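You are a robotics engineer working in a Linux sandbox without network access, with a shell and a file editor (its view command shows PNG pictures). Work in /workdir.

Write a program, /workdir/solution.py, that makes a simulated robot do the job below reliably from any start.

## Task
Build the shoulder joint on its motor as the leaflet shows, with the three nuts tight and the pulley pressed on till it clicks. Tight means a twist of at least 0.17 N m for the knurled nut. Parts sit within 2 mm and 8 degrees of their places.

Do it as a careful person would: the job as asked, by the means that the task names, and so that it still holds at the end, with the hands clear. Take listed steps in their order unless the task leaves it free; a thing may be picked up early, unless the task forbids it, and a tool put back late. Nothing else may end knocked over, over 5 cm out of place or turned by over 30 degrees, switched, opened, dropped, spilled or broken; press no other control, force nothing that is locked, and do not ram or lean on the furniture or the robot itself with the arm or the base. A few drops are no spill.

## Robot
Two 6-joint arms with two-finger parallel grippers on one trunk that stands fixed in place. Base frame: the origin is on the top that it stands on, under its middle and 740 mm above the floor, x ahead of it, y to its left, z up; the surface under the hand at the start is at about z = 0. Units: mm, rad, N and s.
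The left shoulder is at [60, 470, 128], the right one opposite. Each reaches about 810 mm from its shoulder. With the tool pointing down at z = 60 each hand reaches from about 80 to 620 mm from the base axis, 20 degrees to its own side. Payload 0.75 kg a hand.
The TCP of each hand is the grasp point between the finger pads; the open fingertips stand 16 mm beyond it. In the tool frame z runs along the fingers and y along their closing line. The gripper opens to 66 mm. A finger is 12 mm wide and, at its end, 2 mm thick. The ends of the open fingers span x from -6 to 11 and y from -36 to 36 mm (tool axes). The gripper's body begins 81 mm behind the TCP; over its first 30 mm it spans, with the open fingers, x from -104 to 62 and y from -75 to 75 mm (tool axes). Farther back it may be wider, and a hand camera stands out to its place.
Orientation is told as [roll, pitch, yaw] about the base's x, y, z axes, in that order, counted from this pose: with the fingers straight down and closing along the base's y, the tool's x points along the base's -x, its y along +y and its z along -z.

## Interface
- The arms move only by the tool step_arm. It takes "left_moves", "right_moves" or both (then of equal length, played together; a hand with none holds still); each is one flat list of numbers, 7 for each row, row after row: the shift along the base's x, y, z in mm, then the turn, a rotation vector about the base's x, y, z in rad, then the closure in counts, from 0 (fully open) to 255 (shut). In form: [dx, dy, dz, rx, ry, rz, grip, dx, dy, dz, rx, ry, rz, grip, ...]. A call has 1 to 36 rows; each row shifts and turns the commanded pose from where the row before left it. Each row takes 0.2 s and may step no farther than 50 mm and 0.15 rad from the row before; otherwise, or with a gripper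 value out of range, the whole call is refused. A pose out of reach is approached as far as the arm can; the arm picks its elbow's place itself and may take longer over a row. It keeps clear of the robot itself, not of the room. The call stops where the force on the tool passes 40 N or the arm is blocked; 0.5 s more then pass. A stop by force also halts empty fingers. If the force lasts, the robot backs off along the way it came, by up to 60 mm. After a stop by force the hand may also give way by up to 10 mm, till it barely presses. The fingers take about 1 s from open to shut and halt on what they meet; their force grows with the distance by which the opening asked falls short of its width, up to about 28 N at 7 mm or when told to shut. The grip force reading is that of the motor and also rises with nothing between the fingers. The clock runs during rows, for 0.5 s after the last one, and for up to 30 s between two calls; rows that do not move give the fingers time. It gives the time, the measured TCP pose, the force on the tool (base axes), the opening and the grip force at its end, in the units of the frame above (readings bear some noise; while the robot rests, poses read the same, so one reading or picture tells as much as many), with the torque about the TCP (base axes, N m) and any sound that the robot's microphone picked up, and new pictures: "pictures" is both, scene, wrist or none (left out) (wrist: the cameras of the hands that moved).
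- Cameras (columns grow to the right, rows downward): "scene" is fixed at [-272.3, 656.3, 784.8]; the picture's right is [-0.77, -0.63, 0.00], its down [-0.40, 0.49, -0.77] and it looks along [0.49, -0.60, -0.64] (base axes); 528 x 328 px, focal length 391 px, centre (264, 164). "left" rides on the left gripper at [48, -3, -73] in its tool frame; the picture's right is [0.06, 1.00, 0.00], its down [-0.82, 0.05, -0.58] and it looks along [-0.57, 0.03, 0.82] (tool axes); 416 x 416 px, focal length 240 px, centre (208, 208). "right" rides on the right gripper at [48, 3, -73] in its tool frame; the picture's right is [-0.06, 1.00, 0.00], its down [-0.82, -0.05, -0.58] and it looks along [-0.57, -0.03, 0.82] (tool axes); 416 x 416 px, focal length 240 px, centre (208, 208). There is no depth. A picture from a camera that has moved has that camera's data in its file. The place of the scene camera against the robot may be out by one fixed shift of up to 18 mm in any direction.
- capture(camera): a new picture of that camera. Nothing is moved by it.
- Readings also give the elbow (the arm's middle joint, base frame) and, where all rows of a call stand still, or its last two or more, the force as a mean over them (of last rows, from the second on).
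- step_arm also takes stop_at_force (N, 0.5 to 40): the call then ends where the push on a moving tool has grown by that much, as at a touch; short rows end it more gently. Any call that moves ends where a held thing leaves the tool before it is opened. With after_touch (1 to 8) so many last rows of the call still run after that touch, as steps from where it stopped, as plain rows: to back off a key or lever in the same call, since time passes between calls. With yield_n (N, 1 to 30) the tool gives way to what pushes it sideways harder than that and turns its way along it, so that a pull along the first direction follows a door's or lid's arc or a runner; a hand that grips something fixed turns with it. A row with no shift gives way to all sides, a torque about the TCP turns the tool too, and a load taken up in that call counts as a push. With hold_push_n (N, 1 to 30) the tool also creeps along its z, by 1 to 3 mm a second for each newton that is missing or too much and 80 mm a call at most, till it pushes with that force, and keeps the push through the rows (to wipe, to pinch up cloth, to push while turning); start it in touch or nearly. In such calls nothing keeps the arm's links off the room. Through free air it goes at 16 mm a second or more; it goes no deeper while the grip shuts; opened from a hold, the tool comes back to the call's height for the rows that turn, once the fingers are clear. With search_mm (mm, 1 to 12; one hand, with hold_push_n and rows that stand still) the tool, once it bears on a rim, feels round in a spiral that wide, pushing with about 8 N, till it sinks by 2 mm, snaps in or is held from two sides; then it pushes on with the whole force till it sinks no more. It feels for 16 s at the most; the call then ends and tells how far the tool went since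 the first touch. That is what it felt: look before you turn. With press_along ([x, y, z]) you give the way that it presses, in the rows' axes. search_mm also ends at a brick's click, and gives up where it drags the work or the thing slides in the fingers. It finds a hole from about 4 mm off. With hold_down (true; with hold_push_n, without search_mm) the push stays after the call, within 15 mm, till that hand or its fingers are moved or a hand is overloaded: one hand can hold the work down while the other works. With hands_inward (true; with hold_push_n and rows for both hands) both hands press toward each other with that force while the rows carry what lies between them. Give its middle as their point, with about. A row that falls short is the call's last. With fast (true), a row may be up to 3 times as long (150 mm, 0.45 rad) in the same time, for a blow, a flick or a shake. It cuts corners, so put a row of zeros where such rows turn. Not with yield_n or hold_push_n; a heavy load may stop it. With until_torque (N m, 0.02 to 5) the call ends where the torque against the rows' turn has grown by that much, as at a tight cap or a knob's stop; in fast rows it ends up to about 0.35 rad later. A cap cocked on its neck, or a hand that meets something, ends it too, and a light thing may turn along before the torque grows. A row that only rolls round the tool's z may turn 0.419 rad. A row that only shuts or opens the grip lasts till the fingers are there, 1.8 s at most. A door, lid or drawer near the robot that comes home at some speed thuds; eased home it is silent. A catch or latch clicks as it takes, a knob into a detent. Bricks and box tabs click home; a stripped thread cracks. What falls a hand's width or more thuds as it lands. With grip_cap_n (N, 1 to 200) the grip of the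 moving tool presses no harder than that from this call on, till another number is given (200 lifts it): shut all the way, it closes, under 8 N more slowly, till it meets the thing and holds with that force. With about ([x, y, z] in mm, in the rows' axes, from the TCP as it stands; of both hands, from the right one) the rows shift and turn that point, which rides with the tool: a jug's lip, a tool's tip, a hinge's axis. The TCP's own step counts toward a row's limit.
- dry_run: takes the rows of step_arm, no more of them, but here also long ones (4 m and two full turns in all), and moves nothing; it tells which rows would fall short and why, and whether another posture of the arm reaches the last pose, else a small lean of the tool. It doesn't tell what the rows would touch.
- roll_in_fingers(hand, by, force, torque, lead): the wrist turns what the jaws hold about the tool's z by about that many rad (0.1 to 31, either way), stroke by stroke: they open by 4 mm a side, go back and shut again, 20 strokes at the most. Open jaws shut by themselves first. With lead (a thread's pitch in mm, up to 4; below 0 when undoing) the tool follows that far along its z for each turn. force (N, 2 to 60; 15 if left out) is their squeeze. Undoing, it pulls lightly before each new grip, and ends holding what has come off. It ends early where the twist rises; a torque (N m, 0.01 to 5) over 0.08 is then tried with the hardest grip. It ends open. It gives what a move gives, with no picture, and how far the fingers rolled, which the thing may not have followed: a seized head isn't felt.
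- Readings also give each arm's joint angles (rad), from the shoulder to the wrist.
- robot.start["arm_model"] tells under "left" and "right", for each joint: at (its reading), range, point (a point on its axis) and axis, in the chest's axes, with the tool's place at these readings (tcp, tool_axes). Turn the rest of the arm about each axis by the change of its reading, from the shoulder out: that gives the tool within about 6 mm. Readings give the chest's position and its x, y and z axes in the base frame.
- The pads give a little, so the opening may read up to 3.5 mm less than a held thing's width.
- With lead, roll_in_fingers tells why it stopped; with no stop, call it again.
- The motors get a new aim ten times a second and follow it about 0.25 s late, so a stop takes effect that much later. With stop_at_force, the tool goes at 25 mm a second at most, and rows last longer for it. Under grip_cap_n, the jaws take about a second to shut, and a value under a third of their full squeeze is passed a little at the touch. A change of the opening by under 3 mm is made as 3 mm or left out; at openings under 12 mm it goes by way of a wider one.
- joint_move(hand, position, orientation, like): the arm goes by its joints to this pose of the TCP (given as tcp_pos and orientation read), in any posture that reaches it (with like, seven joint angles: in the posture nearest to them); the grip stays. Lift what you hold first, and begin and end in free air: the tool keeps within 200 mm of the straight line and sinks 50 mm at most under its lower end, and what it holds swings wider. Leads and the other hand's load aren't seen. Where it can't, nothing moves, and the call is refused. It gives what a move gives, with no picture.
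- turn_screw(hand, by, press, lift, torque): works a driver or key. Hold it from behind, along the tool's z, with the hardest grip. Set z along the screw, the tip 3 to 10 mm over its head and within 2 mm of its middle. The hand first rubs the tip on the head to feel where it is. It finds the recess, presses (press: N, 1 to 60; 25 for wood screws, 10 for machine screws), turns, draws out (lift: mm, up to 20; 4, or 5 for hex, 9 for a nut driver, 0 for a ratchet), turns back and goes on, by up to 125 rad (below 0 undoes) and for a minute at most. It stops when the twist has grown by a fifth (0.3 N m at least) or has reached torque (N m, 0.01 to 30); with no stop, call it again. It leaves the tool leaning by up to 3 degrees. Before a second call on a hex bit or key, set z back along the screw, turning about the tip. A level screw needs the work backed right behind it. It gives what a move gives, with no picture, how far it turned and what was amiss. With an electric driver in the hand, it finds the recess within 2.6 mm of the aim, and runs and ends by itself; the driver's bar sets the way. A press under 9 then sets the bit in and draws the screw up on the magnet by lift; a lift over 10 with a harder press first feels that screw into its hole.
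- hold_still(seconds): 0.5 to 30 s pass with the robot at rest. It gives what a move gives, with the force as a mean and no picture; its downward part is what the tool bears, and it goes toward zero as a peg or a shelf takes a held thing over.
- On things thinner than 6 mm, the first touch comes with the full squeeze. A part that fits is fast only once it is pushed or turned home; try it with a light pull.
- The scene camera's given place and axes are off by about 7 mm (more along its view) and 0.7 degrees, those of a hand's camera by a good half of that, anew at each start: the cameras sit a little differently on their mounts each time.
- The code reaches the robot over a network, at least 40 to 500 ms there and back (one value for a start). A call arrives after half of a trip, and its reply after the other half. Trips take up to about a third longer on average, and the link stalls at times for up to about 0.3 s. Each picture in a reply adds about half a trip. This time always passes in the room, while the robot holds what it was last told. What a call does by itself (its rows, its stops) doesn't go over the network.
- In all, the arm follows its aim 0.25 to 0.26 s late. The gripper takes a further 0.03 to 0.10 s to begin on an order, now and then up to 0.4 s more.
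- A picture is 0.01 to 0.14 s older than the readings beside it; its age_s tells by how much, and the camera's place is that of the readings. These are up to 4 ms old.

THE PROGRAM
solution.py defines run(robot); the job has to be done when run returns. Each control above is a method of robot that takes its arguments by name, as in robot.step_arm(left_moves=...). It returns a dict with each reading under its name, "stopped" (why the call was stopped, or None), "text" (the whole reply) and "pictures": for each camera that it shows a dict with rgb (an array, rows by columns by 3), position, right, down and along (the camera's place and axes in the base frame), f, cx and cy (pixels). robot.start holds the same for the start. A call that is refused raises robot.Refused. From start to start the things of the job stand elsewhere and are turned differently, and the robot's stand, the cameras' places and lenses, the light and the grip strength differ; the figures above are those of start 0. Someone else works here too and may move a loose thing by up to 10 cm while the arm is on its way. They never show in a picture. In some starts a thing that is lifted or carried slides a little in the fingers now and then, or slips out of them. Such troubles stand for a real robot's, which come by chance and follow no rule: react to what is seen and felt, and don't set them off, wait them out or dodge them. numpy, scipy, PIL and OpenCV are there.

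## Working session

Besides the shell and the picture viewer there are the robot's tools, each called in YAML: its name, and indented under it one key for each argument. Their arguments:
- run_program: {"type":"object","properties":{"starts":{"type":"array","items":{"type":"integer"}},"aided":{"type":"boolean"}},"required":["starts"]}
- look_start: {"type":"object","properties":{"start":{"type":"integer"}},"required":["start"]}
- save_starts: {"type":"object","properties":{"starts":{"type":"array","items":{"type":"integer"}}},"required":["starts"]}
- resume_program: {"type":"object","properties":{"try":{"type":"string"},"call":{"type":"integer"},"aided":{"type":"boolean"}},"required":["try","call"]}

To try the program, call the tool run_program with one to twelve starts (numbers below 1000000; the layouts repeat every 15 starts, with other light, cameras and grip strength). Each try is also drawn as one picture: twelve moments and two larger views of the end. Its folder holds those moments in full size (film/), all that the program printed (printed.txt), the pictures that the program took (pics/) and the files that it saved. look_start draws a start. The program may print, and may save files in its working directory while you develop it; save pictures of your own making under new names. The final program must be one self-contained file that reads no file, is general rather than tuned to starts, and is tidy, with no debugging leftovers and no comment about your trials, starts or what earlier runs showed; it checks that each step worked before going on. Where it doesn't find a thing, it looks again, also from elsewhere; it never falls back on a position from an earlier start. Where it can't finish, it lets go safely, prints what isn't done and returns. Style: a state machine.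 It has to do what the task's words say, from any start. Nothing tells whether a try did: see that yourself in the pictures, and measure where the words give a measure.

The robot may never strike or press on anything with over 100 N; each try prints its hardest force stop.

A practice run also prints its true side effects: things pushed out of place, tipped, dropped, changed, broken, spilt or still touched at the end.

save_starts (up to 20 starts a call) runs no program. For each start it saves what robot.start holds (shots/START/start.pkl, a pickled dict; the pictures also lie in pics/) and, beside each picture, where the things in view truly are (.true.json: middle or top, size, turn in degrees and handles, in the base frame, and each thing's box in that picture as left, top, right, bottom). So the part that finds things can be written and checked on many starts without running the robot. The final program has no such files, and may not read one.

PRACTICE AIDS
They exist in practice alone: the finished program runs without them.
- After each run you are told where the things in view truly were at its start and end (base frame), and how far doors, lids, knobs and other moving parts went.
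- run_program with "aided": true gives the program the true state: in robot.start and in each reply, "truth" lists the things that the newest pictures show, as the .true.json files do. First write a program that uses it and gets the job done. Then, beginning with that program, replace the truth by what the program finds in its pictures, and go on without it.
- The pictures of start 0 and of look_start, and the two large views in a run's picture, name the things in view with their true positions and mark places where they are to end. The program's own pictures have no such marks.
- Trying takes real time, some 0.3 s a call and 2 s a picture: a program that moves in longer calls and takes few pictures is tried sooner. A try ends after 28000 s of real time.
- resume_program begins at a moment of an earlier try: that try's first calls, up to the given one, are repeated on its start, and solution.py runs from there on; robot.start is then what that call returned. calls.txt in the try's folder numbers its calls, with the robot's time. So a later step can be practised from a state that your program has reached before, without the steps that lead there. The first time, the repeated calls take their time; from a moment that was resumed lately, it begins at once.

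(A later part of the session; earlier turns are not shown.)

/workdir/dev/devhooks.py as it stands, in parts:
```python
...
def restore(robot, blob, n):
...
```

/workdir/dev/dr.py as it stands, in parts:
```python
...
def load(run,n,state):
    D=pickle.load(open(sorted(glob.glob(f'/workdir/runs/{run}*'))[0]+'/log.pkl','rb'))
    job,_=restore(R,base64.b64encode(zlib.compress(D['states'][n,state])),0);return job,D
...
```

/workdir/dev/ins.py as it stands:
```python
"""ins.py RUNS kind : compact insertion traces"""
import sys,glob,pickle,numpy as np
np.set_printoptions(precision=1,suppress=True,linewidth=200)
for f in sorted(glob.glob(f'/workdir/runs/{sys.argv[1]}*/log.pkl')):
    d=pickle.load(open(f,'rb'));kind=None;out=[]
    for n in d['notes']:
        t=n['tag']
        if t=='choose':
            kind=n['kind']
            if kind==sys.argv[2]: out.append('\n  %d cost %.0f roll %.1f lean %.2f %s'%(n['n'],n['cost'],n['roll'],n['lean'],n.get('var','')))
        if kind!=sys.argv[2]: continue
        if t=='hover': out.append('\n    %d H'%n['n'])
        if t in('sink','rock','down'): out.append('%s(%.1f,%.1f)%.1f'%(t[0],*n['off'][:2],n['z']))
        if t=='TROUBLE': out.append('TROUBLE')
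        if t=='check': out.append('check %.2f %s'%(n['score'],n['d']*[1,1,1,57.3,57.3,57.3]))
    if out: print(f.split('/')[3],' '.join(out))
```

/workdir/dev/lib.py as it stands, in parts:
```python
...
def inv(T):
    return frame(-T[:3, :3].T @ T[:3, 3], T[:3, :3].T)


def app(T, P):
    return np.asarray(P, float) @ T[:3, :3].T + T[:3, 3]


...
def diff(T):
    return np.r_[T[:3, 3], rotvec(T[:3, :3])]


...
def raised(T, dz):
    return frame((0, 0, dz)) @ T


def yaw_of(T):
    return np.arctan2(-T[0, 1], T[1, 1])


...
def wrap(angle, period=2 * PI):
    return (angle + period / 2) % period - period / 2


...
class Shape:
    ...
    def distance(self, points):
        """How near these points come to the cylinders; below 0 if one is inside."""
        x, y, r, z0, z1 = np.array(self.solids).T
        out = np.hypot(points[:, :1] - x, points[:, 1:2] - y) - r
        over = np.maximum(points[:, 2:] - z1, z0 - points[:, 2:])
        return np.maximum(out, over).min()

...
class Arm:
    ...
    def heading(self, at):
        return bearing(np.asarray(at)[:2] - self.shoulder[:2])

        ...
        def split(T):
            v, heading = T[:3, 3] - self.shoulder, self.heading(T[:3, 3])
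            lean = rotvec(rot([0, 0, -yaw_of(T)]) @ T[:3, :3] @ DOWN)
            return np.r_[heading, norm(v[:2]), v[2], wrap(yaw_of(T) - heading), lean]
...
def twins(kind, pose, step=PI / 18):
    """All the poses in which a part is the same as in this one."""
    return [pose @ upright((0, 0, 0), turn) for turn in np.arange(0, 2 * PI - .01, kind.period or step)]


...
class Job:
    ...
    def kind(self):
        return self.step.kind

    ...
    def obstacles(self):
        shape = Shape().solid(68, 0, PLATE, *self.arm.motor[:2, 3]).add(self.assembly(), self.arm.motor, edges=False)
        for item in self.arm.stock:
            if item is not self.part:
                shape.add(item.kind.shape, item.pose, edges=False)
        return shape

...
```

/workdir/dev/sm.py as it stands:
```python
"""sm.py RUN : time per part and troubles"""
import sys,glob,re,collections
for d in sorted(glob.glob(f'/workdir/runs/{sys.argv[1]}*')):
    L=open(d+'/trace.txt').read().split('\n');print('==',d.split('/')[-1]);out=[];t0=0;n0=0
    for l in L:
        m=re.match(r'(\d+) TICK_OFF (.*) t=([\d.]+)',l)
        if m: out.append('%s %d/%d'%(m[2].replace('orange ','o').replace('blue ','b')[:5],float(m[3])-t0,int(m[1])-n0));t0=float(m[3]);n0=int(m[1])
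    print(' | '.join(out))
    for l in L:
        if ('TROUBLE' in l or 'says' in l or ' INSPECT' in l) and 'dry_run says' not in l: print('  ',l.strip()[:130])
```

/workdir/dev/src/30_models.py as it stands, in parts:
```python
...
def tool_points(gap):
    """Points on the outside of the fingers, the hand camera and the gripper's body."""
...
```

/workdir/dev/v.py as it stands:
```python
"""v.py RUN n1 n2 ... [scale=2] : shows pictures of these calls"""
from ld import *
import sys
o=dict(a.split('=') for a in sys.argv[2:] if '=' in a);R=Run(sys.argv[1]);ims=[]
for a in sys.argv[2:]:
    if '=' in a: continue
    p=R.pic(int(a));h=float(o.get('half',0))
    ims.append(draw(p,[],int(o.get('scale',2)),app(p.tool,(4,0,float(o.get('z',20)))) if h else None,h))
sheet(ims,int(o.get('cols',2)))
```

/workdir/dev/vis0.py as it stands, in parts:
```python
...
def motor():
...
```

run_program:
  starts: [23,10,1,14,19,26,6,5,0,18,12,8]
  aided: true

```text
start 23: the program ran to its end; ended at 872 s after 356 calls; force stops 0; side effects: joint disc0 is still touched; picture: runs/028_start23/film.png
truly, at the start (base frame, mm): shoulder motor middle [179.0, 50.0, 43.0], turned -77.0 degrees; brass roller middle [-11.0, 329.0, 19.0], turned -84.0 degrees; brass roller middle [-6.0, 280.0, 19.0], turned -84.0 degrees; brass roller middle [-1.0, 230.0, 19.0], turned -84.0 degrees; brass roller middle [4.0, 180.0, 19.0], turned -84.0 degrees; brass roller middle [39.0, 334.0, 19.0], turned -84.0 degrees; brass roller middle [44.0, 285.0, 19.0], turned -84.0 degrees; spacer sleeve middle [49.0, 235.0, 23.0], turned -84.0 degrees; spacer sleeve middle [54.0, 185.0, 23.0], turned -84.0 degrees; spacer sleeve middle [89.0, 339.0, 23.0], turned -84.0 degrees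; nylon washer middle [103.0, 190.0, 17.0], turned -84.0 degrees; orange cam middle [229.0, 187.0, 5.0], turned -106.0 degrees; orange lobed disc middle [36.0, -116.0, 5.0], turned -87.0 degrees; blue cam middle [295.0, 253.0, 5.0], turned -83.0 degrees; blue lobed disc middle [95.0, -254.0, 5.0], turned -91.0 degrees; output hub middle [166.0, -343.0, 27.0], turned -71.0 degrees
truly, at the end (base frame, mm): shoulder motor middle [179.0, 50.0, 43.0], turned -75.0 degrees; brass roller middle [170.0, 84.0, 55.0], turned 18.0 degrees; brass roller middle [145.0, 59.0, 55.0], turned -37.0 degrees; brass roller middle [188.0, 16.0, 55.0], turned 55.0 degrees; brass roller middle [204.0, 75.0, 55.0], turned -100.0 degrees; brass roller middle [154.0, 25.0, 55.0], turned -69.0 degrees; brass roller middle [213.0, 41.0, 55.0], turned 0.0 degrees; spacer sleeve middle [48.0, 238.0, 23.0], turned -98.0 degrees; spacer sleeve middle [52.0, 188.0, 23.0], turned -86.0 degrees; spacer sleeve middle [61.0, 333.0, 15.0], turned 56.0 degrees; nylon washer middle [101.0, 192.0, 17.0], turned -77.0 degrees; orange cam middle [180.0, 47.0, 49.0], turned -69.0 degrees; orange lobed disc middle [178.0, 47.0, 66.0], turned -3.0 degrees; blue cam middle [295.0, 253.0, 5.0], turned -83.0 degrees; blue lobed disc middle [95.0, -254.0, 5.0], turned -91.0 degrees; output hub middle [166.0, -343.0, 27.0], turned -71.0 degrees
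EXC Overtime()
done 7 real 1703

start 10: the program ran to its end; ended at 874 s after 352 calls; force stops 0; side effects: joint disc0 is still touched; picture: runs/028_start10/film.png
truly, at the start (base frame, mm): shoulder motor middle [147.0, -1.0, 43.0], turned -101.0 degrees; brass roller middle [90.0, 332.0, 19.0], turned -117.0 degrees; brass roller middle [68.0, 287.0, 19.0], turned -117.0 degrees; brass roller middle [45.0, 243.0, 19.0], turned -117.0 degrees; brass roller middle [23.0, 198.0, 19.0], turned -117.0 degrees; brass roller middle [135.0, 310.0, 19.0], turned -117.0 degrees; brass roller middle [112.0, 265.0, 19.0], turned -117.0 degrees; spacer sleeve middle [90.0, 220.0, 23.0], turned -117.0 degrees; spacer sleeve middle [67.0, 175.0, 23.0], turned -117.0 degrees; spacer sleeve middle [179.0, 287.0, 23.0], turned -117.0 degrees; nylon washer middle [112.0, 153.0, 17.0], turned -117.0 degrees; orange cam middle [298.0, 6.0, 5.0], turned -122.0 degrees; orange lobed disc middle [94.0, -197.0, 5.0], turned -121.0 degrees; blue cam middle [280.0, 98.0, 5.0], turned -71.0 degrees; blue lobed disc middle [0.0, -137.0, 5.0], turned -68.0 degrees; output hub middle [101.0, -335.0, 27.0], turned -115.0 degrees
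truly, at the end (base frame, mm): shoulder motor middle [146.0, -3.0, 43.0], turned -95.0 degrees; brass roller middle [117.0, 18.0, 55.0], turned 116.0 degrees; brass roller middle [175.0, -23.0, 55.0], turned -40.0 degrees; brass roller middle [143.0, -38.0, 55.0], turned -101.0 degrees; brass roller middle [178.0, 12.0, 55.0], turned -118.0 degrees; brass roller middle [114.0, -17.0, 55.0], turned -84.0 degrees; brass roller middle [149.0, 32.0, 55.0], turned -106.0 degrees; spacer sleeve middle [92.0, 223.0, 23.0], turned -115.0 degrees; spacer sleeve middle [70.0, 178.0, 23.0], turned -116.0 degrees; spacer sleeve middle [180.0, 291.0, 23.0], turned -119.0 degrees; nylon washer middle [115.0, 156.0, 17.0], turned -116.0 degrees; orange cam middle [146.0, -5.0, 49.0], turned -88.0 degrees; orange lobed disc middle [147.0, -5.0, 65.0], turned -167.0 degrees; blue cam middle [280.0, 98.0, 5.0], turned -71.0 degrees; blue lobed disc middle [0.0, -137.0, 5.0], turned -68.0 degrees; output hub middle [101.0, -335.0, 27.0], turned -115.0 degrees
EXC Overtime()
done 7 real 1710

start 1: the program ran to its end; ended at 864 s after 353 calls; force stops 0; side effects: joint disc0 is still touched; picture: runs/028_start1/film.png
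truly, at the start (base frame, mm): shoulder motor middle [175.0, -12.0, 43.0], turned -65.0 degrees; brass roller middle [66.0, 324.0, 19.0], turned -101.0 degrees; brass roller middle [56.0, 275.0, 19.0], turned -101.0 degrees; brass roller middle [46.0, 226.0, 19.0], turned -101.0 degrees; brass roller middle [37.0, 176.0, 19.0], turned -101.0 degrees; brass roller middle [115.0, 314.0, 19.0], turned -101.0 degrees; brass roller middle [105.0, 265.0, 19.0], turned -101.0 degrees; spacer sleeve middle [95.0, 216.0, 23.0], turned -101.0 degrees; spacer sleeve middle [86.0, 167.0, 23.0], turned -101.0 degrees; spacer sleeve middle [164.0, 305.0, 23.0], turned -101.0 degrees; nylon washer middle [135.0, 157.0, 17.0], turned -101.0 degrees; orange cam middle [292.0, 107.0, 5.0], turned -117.0 degrees; orange lobed disc middle [16.0, -144.0, 5.0], turned -103.0 degrees; blue cam middle [294.0, 174.0, 5.0], turned -75.0 degrees; blue lobed disc middle [126.0, -265.0, 5.0], turned -95.0 degrees; output hub middle [5.0, -318.0, 27.0], turned -89.0 degrees
truly, at the end (base frame, mm): shoulder motor middle [175.0, -12.0, 43.0], turned -65.0 degrees; brass roller middle [210.0, -15.0, 55.0], turned -107.0 degrees; brass roller middle [195.0, 17.0, 55.0], turned -24.0 degrees; brass roller middle [160.0, 20.0, 55.0], turned 0.0 degrees; brass roller middle [154.0, -40.0, 55.0], turned -133.0 degrees; brass roller middle [190.0, -44.0, 55.0], turned 82.0 degrees; brass roller middle [140.0, -8.0, 55.0], turned -71.0 degrees; spacer sleeve middle [87.0, 199.0, 15.0], turned -16.0 degrees; spacer sleeve middle [85.0, 172.0, 23.0], turned -101.0 degrees; spacer sleeve middle [184.0, 312.0, 15.0], turned -81.0 degrees; nylon washer middle [134.0, 162.0, 17.0], turned -105.0 degrees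; orange cam middle [176.0, -14.0, 49.0], turned -68.0 degrees; orange lobed disc middle [173.0, -15.0, 65.0], turned 6.0 degrees; blue cam middle [294.0, 174.0, 5.0], turned -75.0 degrees; blue lobed disc middle [126.0, -265.0, 5.0], turned -95.0 degrees; output hub middle [5.0, -318.0, 27.0], turned -89.0 degrees
EXC Overtime()
done 7 real 1707

start 14: the program ran to its end; ended at 933 s after 346 calls; force stops 0; side effects: joint disc0 is still touched; picture: runs/028_start14/film.png
truly, at the start (base frame, mm): shoulder motor middle [175.0, -20.0, 43.0], turned -98.0 degrees; brass roller middle [53.0, 280.0, 19.0], turned -105.0 degrees; brass roller middle [41.0, 232.0, 19.0], turned -105.0 degrees; brass roller middle [28.0, 184.0, 19.0], turned -105.0 degrees; brass roller middle [15.0, 135.0, 19.0], turned -105.0 degrees; brass roller middle [102.0, 268.0, 19.0], turned -105.0 degrees; brass roller middle [89.0, 219.0, 19.0], turned -105.0 degrees; spacer sleeve middle [76.0, 171.0, 23.0], turned -105.0 degrees; spacer sleeve middle [64.0, 123.0, 23.0], turned -105.0 degrees; spacer sleeve middle [150.0, 255.0, 23.0], turned -105.0 degrees; nylon washer middle [112.0, 110.0, 17.0], turned -105.0 degrees; orange cam middle [253.0, 131.0, 5.0], turned -121.0 degrees; orange lobed disc middle [19.0, -134.0, 5.0], turned -67.0 degrees; blue cam middle [305.0, 126.0, 5.0], turned -83.0 degrees; blue lobed disc middle [97.0, -275.0, 5.0], turned -33.0 degrees; output hub middle [8.0, -324.0, 27.0], turned -97.0 degrees
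truly, at the end (base frame, mm): shoulder motor middle [173.0, -21.0, 43.0], turned -93.0 degrees; brass roller middle [171.0, -56.0, 55.0], turned -110.0 degrees; brass roller middle [203.0, -40.0, 55.0], turned -65.0 degrees; brass roller middle [205.0, -5.0, 55.0], turned -116.0 degrees; brass roller middle [176.0, 14.0, 55.0], turned 148.0 degrees; brass roller middle [142.0, -37.0, 55.0], turned -89.0 degrees; brass roller middle [144.0, -1.0, 55.0], turned -107.0 degrees; spacer sleeve middle [77.0, 174.0, 23.0], turned -99.0 degrees; spacer sleeve middle [64.0, 126.0, 23.0], turned -105.0 degrees; spacer sleeve middle [151.0, 259.0, 23.0], turned -108.0 degrees; nylon washer middle [106.0, 73.0, 1.0], turned 93.0 degrees; orange cam middle [173.0, -23.0, 49.0], turned -90.0 degrees; orange lobed disc middle [173.0, -22.0, 68.0], turned -93.0 degrees; blue cam middle [305.0, 126.0, 5.0], turned -83.0 degrees; blue lobed disc middle [97.0, -275.0, 5.0], turned -33.0 degrees; output hub middle [8.0, -324.0, 27.0], turned -97.0 degrees
EXC Overtime()
done 7 real 1709

start 19: the program ran to its end; ended at 839 s after 315 calls; force stops 0; side effects: joint roller0 is still touched; joint disc0 is still touched; picture: runs/028_start19/film.png
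truly, at the start (base frame, mm): shoulder motor middle [143.0, 10.0, 43.0], turned -85.0 degrees; brass roller middle [18.0, 288.0, 19.0], turned -68.0 degrees; brass roller middle [37.0, 242.0, 19.0], turned -68.0 degrees; brass roller middle [56.0, 195.0, 19.0], turned -68.0 degrees; brass roller middle [75.0, 149.0, 19.0], turned -68.0 degrees; brass roller middle [65.0, 307.0, 19.0], turned -68.0 degrees; brass roller middle [84.0, 261.0, 19.0], turned -68.0 degrees; spacer sleeve middle [103.0, 214.0, 23.0], turned -68.0 degrees; spacer sleeve middle [122.0, 168.0, 23.0], turned -68.0 degrees; spacer sleeve middle [111.0, 326.0, 23.0], turned -68.0 degrees; nylon washer middle [168.0, 187.0, 17.0], turned -68.0 degrees; orange cam middle [230.0, 125.0, 5.0], turned -123.0 degrees; orange lobed disc middle [7.0, -92.0, 5.0], turned -96.0 degrees; blue cam middle [237.0, 208.0, 5.0], turned -88.0 degrees; output hub middle [108.0, -333.0, 27.0], turned -81.0 degrees; three-armed cover middle [219.0, -199.0, 9.0], turned -70.0 degrees
truly, at the end (base frame, mm): shoulder motor middle [144.0, 7.0, 43.0], turned -72.0 degrees; brass roller middle [178.0, 0.0, 55.0], turned 30.0 degrees; brass roller middle [167.0, 34.0, 55.0], turned -57.0 degrees; brass roller middle [155.0, -26.0, 55.0], turned -35.0 degrees; brass roller middle [120.0, -19.0, 55.0], turned -26.0 degrees; brass roller middle [133.0, 41.0, 55.0], turned 64.0 degrees; brass roller middle [109.0, 15.0, 55.0], turned 66.0 degrees; spacer sleeve middle [121.0, 209.0, 15.0], turned -115.0 degrees; spacer sleeve middle [121.0, 152.0, 15.0], turned 2.0 degrees; spacer sleeve middle [111.0, 329.0, 23.0], turned -68.0 degrees; nylon washer middle [168.0, 190.0, 17.0], turned -75.0 degrees; orange cam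 middle [145.0, 5.0, 49.0], turned -72.0 degrees; orange lobed disc middle [146.0, 4.0, 64.0], turned 144.0 degrees; blue cam middle [237.0, 208.0, 5.0], turned -88.0 degrees; blue lobed disc middle [50.0, -260.0, 5.0], turned -90.0 degrees; output hub middle [108.0, -333.0, 27.0], turned -81.0 degrees
EXC Overtime()
done 7 real 1706

start 26: the program ran to its end; ended at 858 s after 360 calls; force stops 0; side effects: joint disc0 is still touched; picture: runs/028_start26/film.png
truly, at the start (base frame, mm): shoulder motor middle [203.0, 61.0, 43.0], turned -83.0 degrees; brass roller middle [65.0, 341.0, 19.0], turned -88.0 degrees; brass roller middle [67.0, 291.0, 19.0], turned -88.0 degrees; spacer sleeve middle [122.0, 194.0, 23.0], turned -88.0 degrees; spacer sleeve middle [165.0, 346.0, 23.0], turned -88.0 degrees; nylon washer middle [171.0, 196.0, 17.0], turned -88.0 degrees; orange cam middle [267.0, 166.0, 5.0], turned -90.0 degrees; orange lobed disc middle [78.0, -91.0, 5.0], turned -68.0 degrees; blue cam middle [346.0, 147.0, 5.0], turned -108.0 degrees; blue lobed disc middle [44.0, -214.0, 5.0], turned -49.0 degrees; output hub middle [132.0, -319.0, 27.0], turned -85.0 degrees; three-armed cover middle [259.0, -101.0, 9.0], turned -68.0 degrees; knurled nut middle [336.0, 209.0, 7.0], turned -114.0 degrees; knurled nut middle [262.0, 333.0, 7.0], turned -82.0 degrees; knurled nut middle [294.0, 285.0, 7.0], turned -68.0 degrees; belt pulley middle [323.0, -235.0, 8.0], turned -108.0 degrees
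truly, at the end (base frame, mm): shoulder motor middle [202.0, 61.0, 43.0], turned -89.0 degrees; brass roller middle [203.0, 26.0, 55.0], turned 32.0 degrees; brass roller middle [233.0, 44.0, 55.0], turned -60.0 degrees; brass roller middle [201.0, 96.0, 55.0], turned -76.0 degrees; brass roller middle [171.0, 78.0, 55.0], turned -66.0 degrees; brass roller middle [232.0, 79.0, 55.0], turned -43.0 degrees; brass roller middle [172.0, 43.0, 55.0], turned -154.0 degrees; spacer sleeve middle [119.0, 244.0, 23.0], turned -87.0 degrees; spacer sleeve middle [121.0, 194.0, 23.0], turned -61.0 degrees; spacer sleeve middle [165.0, 346.0, 23.0], turned -88.0 degrees; nylon washer middle [171.0, 195.0, 17.0], turned -85.0 degrees; orange cam middle [202.0, 58.0, 49.0], turned -94.0 degrees; orange lobed disc middle [204.0, 57.0, 67.0], turned 127.0 degrees; blue lobed disc middle [44.0, -214.0, 5.0], turned -49.0 degrees; output hub middle [132.0, -319.0, 27.0], turned -85.0 degrees; three-armed cover middle [259.0, -101.0, 9.0], turned -68.0 degrees
EXC Overtime()
done 7 real 1710

start 6: the program ran to its end; ended at 870 s after 366 calls; force stops 0; side effects: joint disc0 is still touched; picture: runs/028_start6/film.png
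truly, at the start (base frame, mm): shoulder motor middle [179.0, -15.0, 43.0], turned -76.0 degrees; brass roller middle [7.0, 260.0, 19.0], turned -77.0 degrees; brass roller middle [29.0, 162.0, 19.0], turned -77.0 degrees; brass roller middle [56.0, 271.0, 19.0], turned -77.0 degrees; brass roller middle [67.0, 222.0, 19.0], turned -77.0 degrees; spacer sleeve middle [78.0, 173.0, 23.0], turned -77.0 degrees; spacer sleeve middle [89.0, 124.0, 23.0], turned -77.0 degrees; spacer sleeve middle [105.0, 282.0, 23.0], turned -77.0 degrees; nylon washer middle [138.0, 136.0, 17.0], turned -77.0 degrees; orange cam middle [344.0, 10.0, 5.0], turned -65.0 degrees; orange lobed disc middle [41.0, -139.0, 5.0], turned -111.0 degrees; blue cam middle [224.0, 106.0, 5.0], turned -123.0 degrees; blue lobed disc middle [112.0, -285.0, 5.0], turned -101.0 degrees; output hub middle [-11.0, -250.0, 27.0], turned -75.0 degrees; three-armed cover middle [259.0, -190.0, 9.0], turned -70.0 degrees; knurled nut middle [215.0, 245.0, 7.0], turned -88.0 degrees
truly, at the end (base frame, mm): shoulder motor middle [178.0, -15.0, 43.0], turned -70.0 degrees; brass roller middle [190.0, -48.0, 55.0], turned 85.0 degrees; brass roller middle [212.0, -22.0, 55.0], turned -43.0 degrees; brass roller middle [143.0, -9.0, 55.0], turned -84.0 degrees; brass roller middle [155.0, -42.0, 55.0], turned -174.0 degrees; brass roller middle [201.0, 11.0, 55.0], turned -63.0 degrees; brass roller middle [166.0, 18.0, 55.0], turned 90.0 degrees; spacer sleeve middle [85.0, 157.0, 15.0], turned -160.0 degrees; spacer sleeve middle [89.0, 128.0, 23.0], turned -86.0 degrees; spacer sleeve middle [105.0, 284.0, 23.0], turned -77.0 degrees; nylon washer middle [137.0, 138.0, 17.0], turned -90.0 degrees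; orange cam middle [179.0, -18.0, 49.0], turned -60.0 degrees; orange lobed disc middle [177.0, -16.0, 66.0], turned -70.0 degrees; blue cam middle [224.0, 106.0, 5.0], turned -123.0 degrees; blue lobed disc middle [112.0, -285.0, 5.0], turned -101.0 degrees; output hub middle [-11.0, -250.0, 27.0], turned -75.0 degrees
EXC Overtime()
done 7 real 1701

start 5: the program ran to its end; ended at 919 s after 326 calls; force stops 0; side effects: joint disc0 is still touched; picture: runs/028_start5/film.png
truly, at the start (base frame, mm): shoulder motor middle [171.0, 4.0, 43.0], turned -87.0 degrees; brass roller middle [76.0, 287.0, 19.0], turned -95.0 degrees; brass roller middle [72.0, 238.0, 19.0], turned -95.0 degrees; brass roller middle [68.0, 188.0, 19.0], turned -95.0 degrees; brass roller middle [64.0, 138.0, 19.0], turned -95.0 degrees; brass roller middle [126.0, 283.0, 19.0], turned -95.0 degrees; brass roller middle [122.0, 233.0, 19.0], turned -95.0 degrees; spacer sleeve middle [118.0, 183.0, 23.0], turned -95.0 degrees; spacer sleeve middle [114.0, 134.0, 23.0], turned -95.0 degrees; nylon washer middle [163.0, 129.0, 17.0], turned -95.0 degrees; orange cam middle [354.0, 37.0, 5.0], turned -106.0 degrees; orange lobed disc middle [56.0, -183.0, 5.0], turned -98.0 degrees; blue cam middle [353.0, 115.0, 5.0], turned -118.0 degrees; blue lobed disc middle [64.0, -274.0, 5.0], turned -73.0 degrees; output hub middle [193.0, -386.0, 27.0], turned -92.0 degrees; three-armed cover middle [255.0, -186.0, 9.0], turned -65.0 degrees
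truly, at the end (base frame, mm): shoulder motor middle [170.0, 3.0, 43.0], turned -79.0 degrees; brass roller middle [144.0, -20.0, 55.0], turned -107.0 degrees; brass roller middle [177.0, -32.0, 55.0], turned -93.0 degrees; brass roller middle [204.0, -8.0, 55.0], turned -50.0 degrees; brass roller middle [137.0, 14.0, 55.0], turned -92.0 degrees; brass roller middle [197.0, 26.0, 55.0], turned -105.0 degrees; brass roller middle [163.0, 38.0, 55.0], turned -64.0 degrees; spacer sleeve middle [118.0, 188.0, 23.0], turned -95.0 degrees; spacer sleeve middle [112.0, 139.0, 23.0], turned -92.0 degrees; spacer sleeve middle [177.0, 283.0, 23.0], turned -96.0 degrees; nylon washer middle [162.0, 134.0, 17.0], turned -100.0 degrees; orange cam middle [171.0, 0.0, 49.0], turned -71.0 degrees; orange lobed disc middle [172.0, 0.0, 67.0], turned -151.0 degrees; blue cam middle [353.0, 115.0, 5.0], turned -118.0 degrees; blue lobed disc middle [64.0, -274.0, 5.0], turned -73.0 degrees; output hub middle [193.0, -386.0, 27.0], turned -92.0 degrees
EXC Overtime()
done 7 real 1702

start 0: the program ran to its end; ended at 886 s after 362 calls; force stops 0; side effects: joint disc0 is still touched; joint roller5 is still touched; picture: runs/028_start0/film.png
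truly, at the start (base frame, mm): shoulder motor middle [174.0, -16.0, 43.0], turned -85.0 degrees; brass roller middle [-9.0, 258.0, 19.0], turned -76.0 degrees; brass roller middle [4.0, 210.0, 19.0], turned -76.0 degrees; brass roller middle [16.0, 162.0, 19.0], turned -76.0 degrees; brass roller middle [29.0, 113.0, 19.0], turned -76.0 degrees; brass roller middle [40.0, 271.0, 19.0], turned -76.0 degrees; brass roller middle [52.0, 222.0, 19.0], turned -76.0 degrees; spacer sleeve middle [65.0, 174.0, 23.0], turned -76.0 degrees; spacer sleeve middle [77.0, 126.0, 23.0], turned -76.0 degrees; spacer sleeve middle [88.0, 283.0, 23.0], turned -76.0 degrees; nylon washer middle [126.0, 138.0, 17.0], turned -76.0 degrees; orange cam middle [286.0, 122.0, 5.0], turned -99.0 degrees; orange lobed disc middle [89.0, -174.0, 5.0], turned -96.0 degrees; blue cam middle [188.0, 218.0, 5.0], turned -83.0 degrees; blue lobed disc middle [174.0, -147.0, 5.0], turned -102.0 degrees; output hub middle [-11.0, -253.0, 27.0], turned -86.0 degrees
truly, at the end (base frame, mm): shoulder motor middle [172.0, -17.0, 43.0], turned -77.0 degrees; brass roller middle [180.0, -52.0, 55.0], turned 15.0 degrees; brass roller middle [198.0, 7.0, 55.0], turned -57.0 degrees; brass roller middle [164.0, 17.0, 55.0], turned 39.0 degrees; brass roller middle [146.0, -41.0, 55.0], turned -67.0 degrees; brass roller middle [206.0, -28.0, 55.0], turned -46.0 degrees; brass roller middle [139.0, -7.0, 55.0], turned -164.0 degrees; spacer sleeve middle [67.0, 181.0, 23.0], turned -76.0 degrees; spacer sleeve middle [117.0, 75.0, 7.0], turned 16.0 degrees; spacer sleeve middle [95.0, 262.0, 15.0], turned -178.0 degrees; nylon washer middle [128.0, 145.0, 17.0], turned -84.0 degrees; orange cam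 middle [173.0, -20.0, 49.0], turned -77.0 degrees; orange lobed disc middle [174.0, -19.0, 57.0], turned -149.0 degrees; blue cam middle [188.0, 218.0, 5.0], turned -83.0 degrees; blue lobed disc middle [174.0, -147.0, 5.0], turned -102.0 degrees; output hub middle [-11.0, -253.0, 27.0], turned -86.0 degrees
EXC Overtime()
done 7 real 1702

start 18: the program ran to its end; ended at 897 s after 363 calls; force stops 0; side effects: joint disc0 is still touched; joint roller3 is still touched; picture: runs/028_start18/film.png
truly, at the start (base frame, mm): shoulder motor middle [142.0, 16.0, 43.0], turned -90.0 degrees; brass roller middle [23.0, 284.0, 19.0], turned -78.0 degrees; brass roller middle [33.0, 235.0, 19.0], turned -78.0 degrees; brass roller middle [44.0, 187.0, 19.0], turned -78.0 degrees; brass roller middle [54.0, 138.0, 19.0], turned -78.0 degrees; brass roller middle [72.0, 295.0, 19.0], turned -78.0 degrees; brass roller middle [82.0, 246.0, 19.0], turned -78.0 degrees; spacer sleeve middle [92.0, 197.0, 23.0], turned -78.0 degrees; spacer sleeve middle [103.0, 148.0, 23.0], turned -78.0 degrees; spacer sleeve middle [120.0, 305.0, 23.0], turned -78.0 degrees; nylon washer middle [152.0, 159.0, 17.0], turned -78.0 degrees; orange cam middle [288.0, -2.0, 5.0], turned -99.0 degrees; orange lobed disc middle [109.0, -137.0, 5.0], turned -116.0 degrees; blue cam middle [309.0, 53.0, 5.0], turned -88.0 degrees; blue lobed disc middle [128.0, -287.0, 5.0], turned -100.0 degrees; output hub middle [1.0, -218.0, 27.0], turned -88.0 degrees
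truly, at the end (base frame, mm): shoulder motor middle [141.0, 16.0, 43.0], turned -89.0 degrees; brass roller middle [137.0, -31.0, 50.0], turned -29.0 degrees; brass roller middle [172.0, 34.0, 55.0], turned -77.0 degrees; brass roller middle [111.0, -2.0, 55.0], turned 30.0 degrees; brass roller middle [110.0, 33.0, 55.0], turned -70.0 degrees; brass roller middle [141.0, 52.0, 55.0], turned -58.0 degrees; brass roller middle [172.0, -1.0, 55.0], turned -22.0 degrees; spacer sleeve middle [100.0, 182.0, 15.0], turned -157.0 degrees; spacer sleeve middle [102.0, 152.0, 23.0], turned -82.0 degrees; spacer sleeve middle [120.0, 309.0, 23.0], turned -78.0 degrees; nylon washer middle [152.0, 163.0, 17.0], turned -84.0 degrees; orange cam middle [141.0, 14.0, 49.0], turned -88.0 degrees; orange lobed disc middle [142.0, 14.0, 57.0], turned -161.0 degrees; blue cam middle [309.0, 53.0, 5.0], turned -88.0 degrees; blue lobed disc middle [128.0, -287.0, 5.0], turned -100.0 degrees; output hub middle [1.0, -218.0, 27.0], turned -88.0 degrees
EXC Overtime()
done 7 real 1701

start 12: the program ran to its end; ended at 925 s after 317 calls; force stops 0; side effects: none; picture: runs/028_start12/film.png
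truly, at the start (base frame, mm): shoulder motor middle [218.0, 32.0, 43.0], turned -74.0 degrees; brass roller middle [7.0, 320.0, 19.0], turned -86.0 degrees; brass roller middle [11.0, 270.0, 19.0], turned -86.0 degrees; brass roller middle [14.0, 220.0, 19.0], turned -86.0 degrees; brass roller middle [18.0, 170.0, 19.0], turned -86.0 degrees; brass roller middle [57.0, 324.0, 19.0], turned -86.0 degrees; brass roller middle [61.0, 274.0, 19.0], turned -86.0 degrees; spacer sleeve middle [64.0, 224.0, 23.0], turned -86.0 degrees; spacer sleeve middle [68.0, 174.0, 23.0], turned -86.0 degrees; spacer sleeve middle [107.0, 327.0, 23.0], turned -86.0 degrees; nylon washer middle [118.0, 178.0, 17.0], turned -86.0 degrees; orange cam middle [287.0, 193.0, 5.0], turned -70.0 degrees; orange lobed disc middle [77.0, -81.0, 5.0], turned -82.0 degrees; blue lobed disc middle [14.0, -194.0, 5.0], turned -85.0 degrees; output hub middle [113.0, -317.0, 27.0], turned -110.0 degrees; three-armed cover middle [226.0, -148.0, 9.0], turned -65.0 degrees
truly, at the end (base frame, mm): shoulder motor middle [218.0, 31.0, 43.0], turned -73.0 degrees; brass roller middle [194.0, 6.0, 55.0], turned -106.0 degrees; brass roller middle [242.0, 57.0, 55.0], turned -89.0 degrees; brass roller middle [252.0, 24.0, 55.0], turned -25.0 degrees; brass roller middle [228.0, -2.0, 55.0], turned -67.0 degrees; brass roller middle [207.0, 65.0, 55.0], turned -44.0 degrees; brass roller middle [183.0, 39.0, 55.0], turned -55.0 degrees; spacer sleeve middle [65.0, 232.0, 23.0], turned -89.0 degrees; spacer sleeve middle [68.0, 182.0, 23.0], turned -88.0 degrees; spacer sleeve middle [109.0, 334.0, 23.0], turned -87.0 degrees; nylon washer middle [117.0, 185.0, 17.0], turned -81.0 degrees; orange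 cam middle [218.0, 29.0, 49.0], turned -74.0 degrees; orange lobed disc middle [211.0, 18.0, 73.0], turned -19.0 degrees; blue cam middle [212.0, 212.0, 5.0], turned -95.0 degrees; blue lobed disc middle [14.0, -194.0, 5.0], turned -85.0 degrees; output hub middle [113.0, -317.0, 27.0], turned -110.0 degrees
take: the orange cam is not where it was seen
align: the orange disc is not in the fingers
inspect: the orange disc is not on the motor
survey: no orange disc was found
survey: no orange disc was found
survey: no orange disc was found
survey: no orange disc was found
survey: no orange disc was found
Not done: orange disc, washer, blue cam, blue disc, hub, sleeve, sleeve, sleeve, cover, nut, nut, nut, pulley
done 7 real 1514

start 8: the program ran to its end; ended at 907 s after 317 calls; force stops 0; side effects: joint disc0 is still touched; picture: runs/028_start8/film.png
truly, at the start (base frame, mm): shoulder motor middle [179.0, 50.0, 43.0], turned -77.0 degrees; brass roller middle [-11.0, 329.0, 19.0], turned -84.0 degrees; brass roller middle [-6.0, 280.0, 19.0], turned -84.0 degrees; brass roller middle [-1.0, 230.0, 19.0], turned -84.0 degrees; brass roller middle [4.0, 180.0, 19.0], turned -84.0 degrees; brass roller middle [39.0, 334.0, 19.0], turned -84.0 degrees; brass roller middle [44.0, 285.0, 19.0], turned -84.0 degrees; spacer sleeve middle [49.0, 235.0, 23.0], turned -84.0 degrees; spacer sleeve middle [54.0, 185.0, 23.0], turned -84.0 degrees; spacer sleeve middle [89.0, 339.0, 23.0], turned -84.0 degrees; nylon washer middle [103.0, 190.0, 17.0], turned -84.0 degrees; orange cam middle [229.0, 187.0, 5.0], turned -106.0 degrees; orange lobed disc middle [36.0, -116.0, 5.0], turned -87.0 degrees; blue cam middle [295.0, 253.0, 5.0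], turned -83.0 degrees; blue lobed disc middle [95.0, -254.0, 5.0], turned -91.0 degrees; output hub middle [166.0, -343.0, 27.0], turned -71.0 degrees
truly, at the end (base frame, mm): shoulder motor middle [177.0, 48.0, 43.0], turned -68.0 degrees; brass roller middle [142.0, 53.0, 55.0], turned -78.0 degrees; brass roller middle [198.0, 76.0, 55.0], turned -57.0 degrees; brass roller middle [190.0, 15.0, 55.0], turned 36.0 degrees; brass roller middle [163.0, 81.0, 55.0], turned -11.0 degrees; brass roller middle [155.0, 20.0, 55.0], turned -64.0 degrees; brass roller middle [212.0, 44.0, 55.0], turned -34.0 degrees; spacer sleeve middle [49.0, 238.0, 23.0], turned -93.0 degrees; spacer sleeve middle [54.0, 188.0, 23.0], turned -104.0 degrees; spacer sleeve middle [90.0, 342.0, 23.0], turned -85.0 degrees; nylon washer middle [103.0, 160.0, 7.0], turned -80.0 degrees; orange cam middle [178.0, 46.0, 49.0], turned -62.0 degrees; orange lobed disc middle [176.0, 46.0, 60.0], turned 4.0 degrees; blue cam middle [295.0, 253.0, 5.0], turned -83.0 degrees; blue lobed disc middle [95.0, -254.0, 5.0], turned -91.0 degrees; output hub middle [166.0, -343.0, 27.0], turned -71.0 degrees
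EXC Overtime()
done 7 real 1704
```

```bash
cd /workdir/dev; cat > an1.py <<'E'
import sys,glob,pickle,numpy as np,collections
S=collections.defaultdict(list)
for f in sorted(glob.glob(f'/workdir/runs/{sys.argv[1]}*/log.pkl')):
    d=pickle.load(open(f,'rb'));cur=None;T=[]
    for n in d['notes']:
        if n['tag']=='choose' and 'var' in n: cur=dict(var=(n['var']['grow'],n['var']['tw']),r=collections.Counter(),ok=True,z=None);T.append(cur)
        elif cur and n['tag']=='rock': cur['r'][n['g']]+=1;cur['z']=n['z']
        elif cur and n['tag']=='TROUBLE': cur['ok']=False
    T=T[:-1]
    print(f.split('/')[3],' '.join('%s%d/%d/%d%s'%('ABCD'[i%4],t['r'][22.3],t['r'][16.8],t['r'][6.3],'' if t['ok'] else '!%.0f'%(t['z'] or 0)) for i,t in enumerate(T)))
    for t in T: S[t['var']].append(t)
for v,T in S.items(): print(v,len(T),'fail',sum(not t['ok'] for t in T),'rounds',[round(np.mean([t['r'][g] for t in T]),2) for g in (22.3,16.8,6.3)])
E
python3 an1.py 028; python3 sm.py 028 | grep -v "TROUBLE *$"
```

```text
028_start0 A0/2/1 B0/2/1 C0/2/1 D0/2/2 A0/2/1 B0/2/2 C0/2/2 D0/2/2 A0/2/2 B0/4/2 C0/2/1 D0/2/2 A0/2/2 B0/2/3 C0/2/2 D0/2/2
028_start1 A0/2/2 B0/2/2 C0/2/1 D0/2/2 A0/2/2 B0/2/1 C0/3/2 D0/2/1 A0/2/2 B0/2/1 C0/2/1 D0/2/1 A0/2/2 B0/2/1 C0/2/1 D0/2/2
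028_start10 A0/5/2 B1/2/2 C0/2/2 D0/2/2 A0/2/2 B0/2/2 C0/2/2 D1/3/2 A0/2/2 B1/2/2 C0/2/2 D0/2/2 A0/2/2 B0/2/2 C0/2/2
028_start12 A0/2/2 B0/2/2 C0/2/2 D0/2/1 A1/2/6!8
028_start14 A0/2/2 B0/2/2 C0/2/2 D0/2/1 A0/2/2 B0/2/1 C0/2/2 D0/2/1 A0/2/1 B0/2/2 C0/2/2 D0/2/2 A0/2/1 B0/2/2 C0/2/2 D0/2/2
028_start18 A0/2/2 B0/2/1 C0/2/2 D0/1/1 A0/2/2 B1/2/2 C0/4/2 D0/2/2 A0/1/2 B0/5/1 C0/2/1 D0/1/1 A0/1/2 B0/1/2 C0/3/1 D0/2/1 A0/2/2
028_start19 A0/4/6!17 B0/2/6!16 C0/4/6!16 D0/2/6 A0/1/6!15 B0/2/6 C0/1/6
028_start23 A0/2/2 B0/2/2 C0/2/1 D0/2/2 A0/2/2 B0/2/2 C0/2/2 D0/1/1 A1/1/2 B0/2/2 C0/2/2 D0/2/2 A1/3/2 B0/2/2 C0/1/1 D0/1/1 A0/3/2
028_start26 A1/2/2 B0/2/4 C0/1/1 D0/1/3 A0/2/2 B0/4/2 C0/2/2 D0/2/1 A0/2/2 B0/2/2 C0/1/1 D0/1/2 A0/2/2 B0/1/2 C0/1/2 D0/1/3 A0/1/1
028_start5 A0/2/3 B0/1/2 C0/3/2 D0/2/2 A0/1/2 B0/2/2 C0/2/2 D0/2/2 A0/2/2 B0/2/2 C0/5/4 D0/2/2
028_start6 A0/2/2 B0/2/1 C0/2/1 D0/2/2 A0/2/2 B0/2/2 C0/2/2 D0/3/2 A0/2/2 B0/2/2 C0/2/2 D1/2/2 A0/2/2 B0/2/2 C0/2/2 D0/2/2
028_start8 A1/2/1 B0/1/2 C0/2/2 D0/2/2 A0/2/1 B0/2/2 C0/2/2 D0/2/2 A0/3/2 B0/2/2 C0/2/2 D0/2/2 A0/1/2
(0.6, 0) 46 fail 3 rounds [np.float64(0.11), np.float64(2.02), np.float64(2.13)]
(0, 0.035) 41 fail 1 rounds [np.float64(0.07), np.float64(2.07), np.float64(2.07)]
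(0.6, 0.035) 41 fail 1 rounds [np.float64(0.0), np.float64(2.12), np.float64(1.95)]
(0.4, 0.06) 39 fail 0 rounds [np.float64(0.05), np.float64(1.87), np.float64(1.87)]
== 028_start0
ocam 104/37 | rolle 38/17 | rolle 36/14 | rolle 40/20 | rolle 31/15 | rolle 30/14 | rolle 31/13
   if not self.sink(goal, k > 0): debug('TROUBLE'); break
== 028_start1
ocam 102/36 | rolle 38/16 | rolle 33/14 | rolle 41/21 | rolle 35/16 | rolle 32/16 | rolle 36/17
   65 INSPECT roller t=172.6
== 028_start10
ocam 97/33 | rolle 30/14 | rolle 39/19 | rolle 33/16 | rolle 29/14 | rolle 35/15 | rolle 33/14
== 028_start12
ocam 153/52 | rolle 34/15 | rolle 36/17 | rolle 37/19 | rolle 41/21 | rolle 30/14 | rolle 67/24
   20 TROUBLE why=the orange cam is not where it was seen
   273 TROUBLE why=the orange disc is not in the fingers
   274 INSPECT orange disc t=708.1
   277 TROUBLE why=the orange disc is not on the motor
   284 TROUBLE why=no orange disc was found
   292 TROUBLE why=no orange disc was found
   300 TROUBLE why=no orange disc was found
   308 TROUBLE why=no orange disc was found
   316 TROUBLE why=no orange disc was found
== 028_start14
ocam 116/39 | rolle 45/18 | rolle 32/12 | rolle 38/17 | rolle 42/16 | rolle 33/14 | rolle 43/19
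   if not self.sink(goal, k > 0): debug('TROUBLE'); break
== 028_start18
ocam 108/38 | rolle 35/16 | rolle 30/13 | rolle 30/13 | rolle 32/15 | rolle 32/17 | rolle 36/15
   if not self.sink(goal, k > 0): debug('TROUBLE'); break
== 028_start19
ocam 102/34 | rolle 38/20 | rolle 43/20 | rolle 33/16 | rolle 35/17 | rolle 40/20 | rolle 39/18
== 028_start23
ocam 97/33 | rolle 34/16 | rolle 32/13 | rolle 28/12 | rolle 32/14 | rolle 36/15 | rolle 38/17
== 028_start26
ocam 98/34 | rolle 37/16 | rolle 26/11 | rolle 31/14 | rolle 35/17 | rolle 32/15 | rolle 34/19
== 028_start5
ocam 117/36 | rolle 38/14 | rolle 34/13 | rolle 41/16 | rolle 36/13 | rolle 38/16 | rolle 42/17
   if not self.sink(goal, k > 0): debug('TROUBLE'); break
== 028_start6
ocam 100/36 | rolle 38/18 | rolle 30/14 | rolle 32/16 | rolle 36/21 | rolle 39/21 | rolle 44/21
== 028_start8
ocam 116/36 | rolle 37/15 | rolle 45/17 | rolle 38/15 | rolle 41/17 | rolle 37/14 | rolle 38/14
   if not self.sink(goal, k > 0): debug('TROUBLE'); break
```

```bash
cd /workdir/dev; grep -n "orange disc" ../runs/028_start19/trace.txt | head -12; python3 ins.py 028_start19 "orange disc" | cut -c1-420 | head -12; awk '/PLAN_RELAY/{f=1} f{print; n++} n>32{exit}' ../runs/028_start19/trace.txt | cut -c1-140
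```

```text
243:179 NEXT_PART orange disc t=417.2
244:189 SURVEY orange disc t=450.1
245:  195 stock items=[('orange disc', 9, -94, 0.92), ('blue disc', 49, -259, 0.88), ('pulley', 299, -322, 0.87), ('cover', 215, -189, 0.87), ('hub', 107, -335, 0.81), ('nut', 297, 144, 0.74)]
246:195 CHOOSE orange disc t=481.4
247:195 PLAN_GRIP orange disc t=481.4
248:195 PLAN_RELAY orange disc t=481.4
249:  197 choose kind=orange disc cost=99.87 at=[9.10 -94.95 -0.54] roll=0.07 lean=0.45
251:197 APPROACH orange disc t=486.7
253:198 TAKE orange disc t=492.1
257:201 CARRY orange disc t=498.7
258:201 SET_DOWN orange disc t=498.7
260:205 PLAN_GRIP orange disc t=513.1
028_start19 
  197 cost 100 roll 0.1 lean 0.45  
  206 cost 162 roll 0.2 lean 0.00  
  212 cost 0 roll 0.0 lean 0.00 {'grow': 0.6, 'tw': 0, 'n': 16} 
    213 H s(0.6,0.0)20.6 r(-0.4,0.7)20.4 r(-0.0,1.5)20.4 r(0.1,1.7)20.2 r(0.2,0.4)17.4 d(-1.1,0.8)16.2 r(-0.3,1.1)16.3 r(-0.2,0.9)16.3 r(0.0,0.7)16.3 r(-0.8,1.3)16.5 r(-1.0,0.7)16.6 r(-0.8,0.8)16.7 TROUBLE 
  226 cost 0 roll 0.0 lean 0.00 {'grow': 0, 'tw': 0.035, 'n': 16} 
    228 H s(-0.5,0.4)23.0 r(0.1,-0.6)19.3 r(-0.3,0.8)16.1 d(-1.1,1.0)16.1 r(0.0,0.4)16.5 r(-1.0,0.8)16.3 r(-0.5,0.9)16.4 r(-1.4,0.8)16.4 r(0.3,1.0)16.1 r(-0.9,1.0)16.5 TROUBLE 
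  239 cost 0 roll 0.0 lean 0.00 {'grow': 0.6, 'tw': 0.035, 'n': 16} 
    240 H s(0.0,-0.6)21.8 r(-0.0,1.7)20.6 r(-0.7,2.0)20.7 r(-1.4,-0.5)19.1 r(0.2,0.8)16.4 d(-1.0,1.1)16.2 r(0.3,0.5)16.2 r(-1.0,1.2)16.1 r(-0.7,0.3)16.3 r(-1.4,0.4)16.4 r(0.1,0.9)15.9 r(-0.9,1.2)16.2 TROUBLE 
  253 cost 0 roll 0.0 lean 0.00 {'grow': 0.4, 'tw': 0.06, 'n': 16} 
    257 H s(-0.8,0.3)23.2 s(-0.8,0.4)22.1 r(-0.1,-0.5)18.2 r(-0.8,-0.3)16.4 d(-0.8,-0.3)16.5 r(0.2,-0.1)16.4 r(-1.0,0.3)16.4 r(-0.8,-0.7)16.2 r(-0.5,1.2)12.4 r(0.5,1.5)9.0 r(1.8,1.1)5.2 
  269 cost 0 roll 0.0 lean 0.00 {'grow': 0.6, 'tw': 0, 'n': 16} 
195 PLAN_RELAY orange disc t=481.4
  197 choose kind=orange disc cost=99.87 at=[9.10 -94.95 -0.54] roll=0.07 lean=0.45
  197 relay at=[310.00 -230.90 0.00] place=1
197 APPROACH orange disc t=486.7
  198 refit score=0.93 cnt=493 d=[0.31 0.43 -0.17 -0.01 -0.01 0.01] z=-0.71 paint=True
198 TAKE orange disc t=492.1
  199 refit score=0.94 cnt=487 d=[-0.05 -0.16 -0.19 -0.02 0.02 -0.01] z=-0.90 paint=True
  200 take off=[-0.66 -0.00 -0.07]
  201 held score=0.94 cnt=448 d=[-0.30 0.60 -0.29 0.08 0.01 0.23] gap=56.20
201 CARRY orange disc t=498.7
201 SET_DOWN orange disc t=498.7
  202 held score=0.84 cnt=448 d=[0.02 0.14 -0.06 0.10 0.03 0.01] gap=56.20
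205 PLAN_GRIP orange disc t=513.1
  206 choose kind=orange disc cost=162.15 at=[309.27 -230.14 0.00] roll=0.18 lean=0.00
206 APPROACH orange disc t=513.1
  207 refit score=0.92 cnt=493 d=[-0.05 0.51 -0.92 0.03 0.00 0.04] z=-0.92 paint=True
207 TAKE orange disc t=519.3
  208 refit score=0.87 cnt=493 d=[-0.09 -0.19 0.02 0.01 -0.03 0.01] z=-0.90 paint=True
  210 take off=[-0.30 0.37 0.50]
  211 held score=0.77 cnt=452 d=[-0.22 0.76 -0.18 -0.16 -0.06 -0.13] gap=56.20
211 CARRY orange disc t=527.0
  212 held score=0.75 cnt=454 d=[0.06 2.41 -0.50 0.25 0.13 -2.94] gap=55.90
  212 motor score=0.69 cnt=722 d=[-0.13 -0.43 -0.17 0.13 -0.01 -0.05]
212 TRIAL orange disc t=532.4
  212 choose kind=orange disc cost=0 roll=0 lean=0 var={'grow': 0.6, 'tw': 0, 'n': 16}
212 ALIGN orange disc t=532.4
  213 held score=0.78 cnt=456 d=[0.00 0.06 0.03 -0.17 0.13 -0.14] gap=55.90
  213 motor score=0.66 cnt=865 d=[-0.16 -0.31 -0.05 0.10 -0.04 -0.03]
  213 hover off=[-0.20 0.24 2.26]
213 INSERT orange disc t=534.2
  214 sink off=[0.61 0.03 -1.70] z=20.60 Fz=1.10 turn=0.34 g=22.30
  215 rock off=[-0.42 0.70 3.62] z=20.42 Fz=5.70 turn=0.13 g=16.80
  216 rock off=[-0.00 1.52 3.62] z=20.42 Fz=4.10 turn=0.08 g=16.80
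```

```bash
cd /workdir/dev; cat > dr4.py <<'E'
from dr import *
D=pickle.load(open('/workdir/runs/028_start19/log.pkl','rb'))
for k in [(211,'carry'),(213,'insert')]:
    job,_=load('028_start19',*k);arm=job.arm;kind=job.kind;step=job.step;ob=job.obstacles()
    seat=raised(arm.motor@step.seat,step.goals[-1][2]-step.seat[2,3]-1)
    print(k,diff(inv(job.grip)@job.held)*[1,1,1,57,57,57],[np.allclose(T,job.seat) for T in twins(kind,step.seat)])
    print([(round(wrap(yaw_of(T@inv(job.held))-arm.heading(T[:3,3])),1),round(ob.distance(app(T@inv(job.held),tool_points(56))),1)) for T in twins(kind,seat)])
for f in sorted(glob.glob('/workdir/runs/02[478]*/log.pkl')):
  D=pickle.load(open(f,'rb'));out=[]
  for k in D['states']:
    if k[1]=='insert':
      job,_=restore(R,base64.b64encode(zlib.compress(D['states'][k])),0)
      if job.kind.grips:
        step=job.step;seat=raised(job.arm.motor@job.seat,step.goals[-1][2]-step.seat[2,3]-1)
        out.append('%.1f'%job.obstacles().distance(app(seat@inv(job.held),tool_points(56))))
  print(f.split('/')[3],*out)
E
python3 dr4.py | sed 's/np.float64//g'; python3 v.py 028_start19 211 212 213 scale=3 half=110 z=20 cols=3
```

```text
(211, 'carry') [-0.22  0.46 -0.68 -0.02 -0.51 -0.06] [False, False, False, True, False]
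[((1.8), (-4.3)), ((3.1), (-3.6)), ((-1.9), (-1.7)), ((-0.7), (-0.4)), ((0.6), (-4.2))]
(213, 'insert') [-0.15  2.93 -1.15  0.08 -0.26 -3.13] [False, False, False, True, False]
[((1.9), (-4.2)), ((3.1), (-3.5)), ((-1.9), (-2.6)), ((-0.6), (-2.7)), ((0.6), (-5.2))]
024_start0 -0.7 1.8
024_start1 -0.9 1.9
024_start10 -0.7 -0.7 -0.9 -1.0 -1.1 -1.1 -1.2
024_start12
024_start13 -0.5 2.0
024_start14 -0.7 1.8
024_start3
024_start5 -0.7 2.0
024_start6 -0.9 1.0
024_start8
027_start17 -0.8 2.0
027_start18 -0.9 1.9
027_start19
027_start23 -1.4 -1.5 -1.6 -1.7 -1.8 -1.8 -1.8
027_start24 -0.2 1.9
027_start26
028_start0 -0.5 -0.6 -0.6 -0.6 -0.7 -0.7 -0.7 -0.7 -0.8 -0.8 -0.8 -0.8 -0.8 -0.8 -0.9 -0.9 -0.9
028_start1 -0.5 -0.6 -0.6 -0.6 -0.7 -0.7 -0.7 -0.6 -0.6 -0.5 -0.5 -0.5 -0.4 -0.5 -0.4 -0.5 -0.5
028_start10 -0.9 -0.9 -0.9 -0.8 -0.8 -0.9 -0.8 -0.7 -0.7 -0.7 -0.7 -0.7 -0.7 -0.8 -0.7 -0.7
028_start12 -0.8 -0.8 -0.9 -1.0 -1.0
028_start14 -0.4 -0.3 -0.4 -0.5 -0.5 -0.5 -0.4 -0.5 -0.5 -0.5 -0.5 -0.6 -0.5 -0.4 -0.5 -0.4 -0.4
028_start18 -0.1 -0.1 -0.1 -0.1 -0.1 -0.1 -0.2 -0.5 -0.6 -0.4 -0.6 -0.7 -0.7 -0.6 -0.7 -0.6 -0.6 -0.6
028_start19 -2.7 -2.8 -2.8 -3.1 -2.2 -2.2 -2.5 -2.5
028_start23 -0.7 -0.7 -0.8 -0.8 -0.9 -0.9 -0.9 -0.9 -0.9 -1.0 -1.0 -1.0 -1.0 -1.0 -1.0 -1.0 -1.0 -1.0
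028_start26 -0.7 -0.8 -0.9 -0.9 -1.1 -1.2 -1.5 -1.5 -1.5 -1.6 -1.6 -1.6 -1.6 -1.6 -1.6 -1.6 -1.6 -1.7
028_start5 -0.4 -0.5 -0.5 -0.5 -0.6 -0.6 -0.6 -0.7 -0.7 -0.7 -0.6 -0.7 -0.7
028_start6 -1.1 -1.1 -1.2 -1.2 -1.2 -1.2 -1.2 -1.2 -1.2 -1.1 -1.1 -1.2 -1.2 -1.2 -1.2 -1.2 -1.2
028_start8 -1.0 -1.0 -1.0 -1.0 -0.9 -1.0 -0.9 -0.9 -0.9 -0.8 -0.8 -0.8 -0.8 -0.8
```

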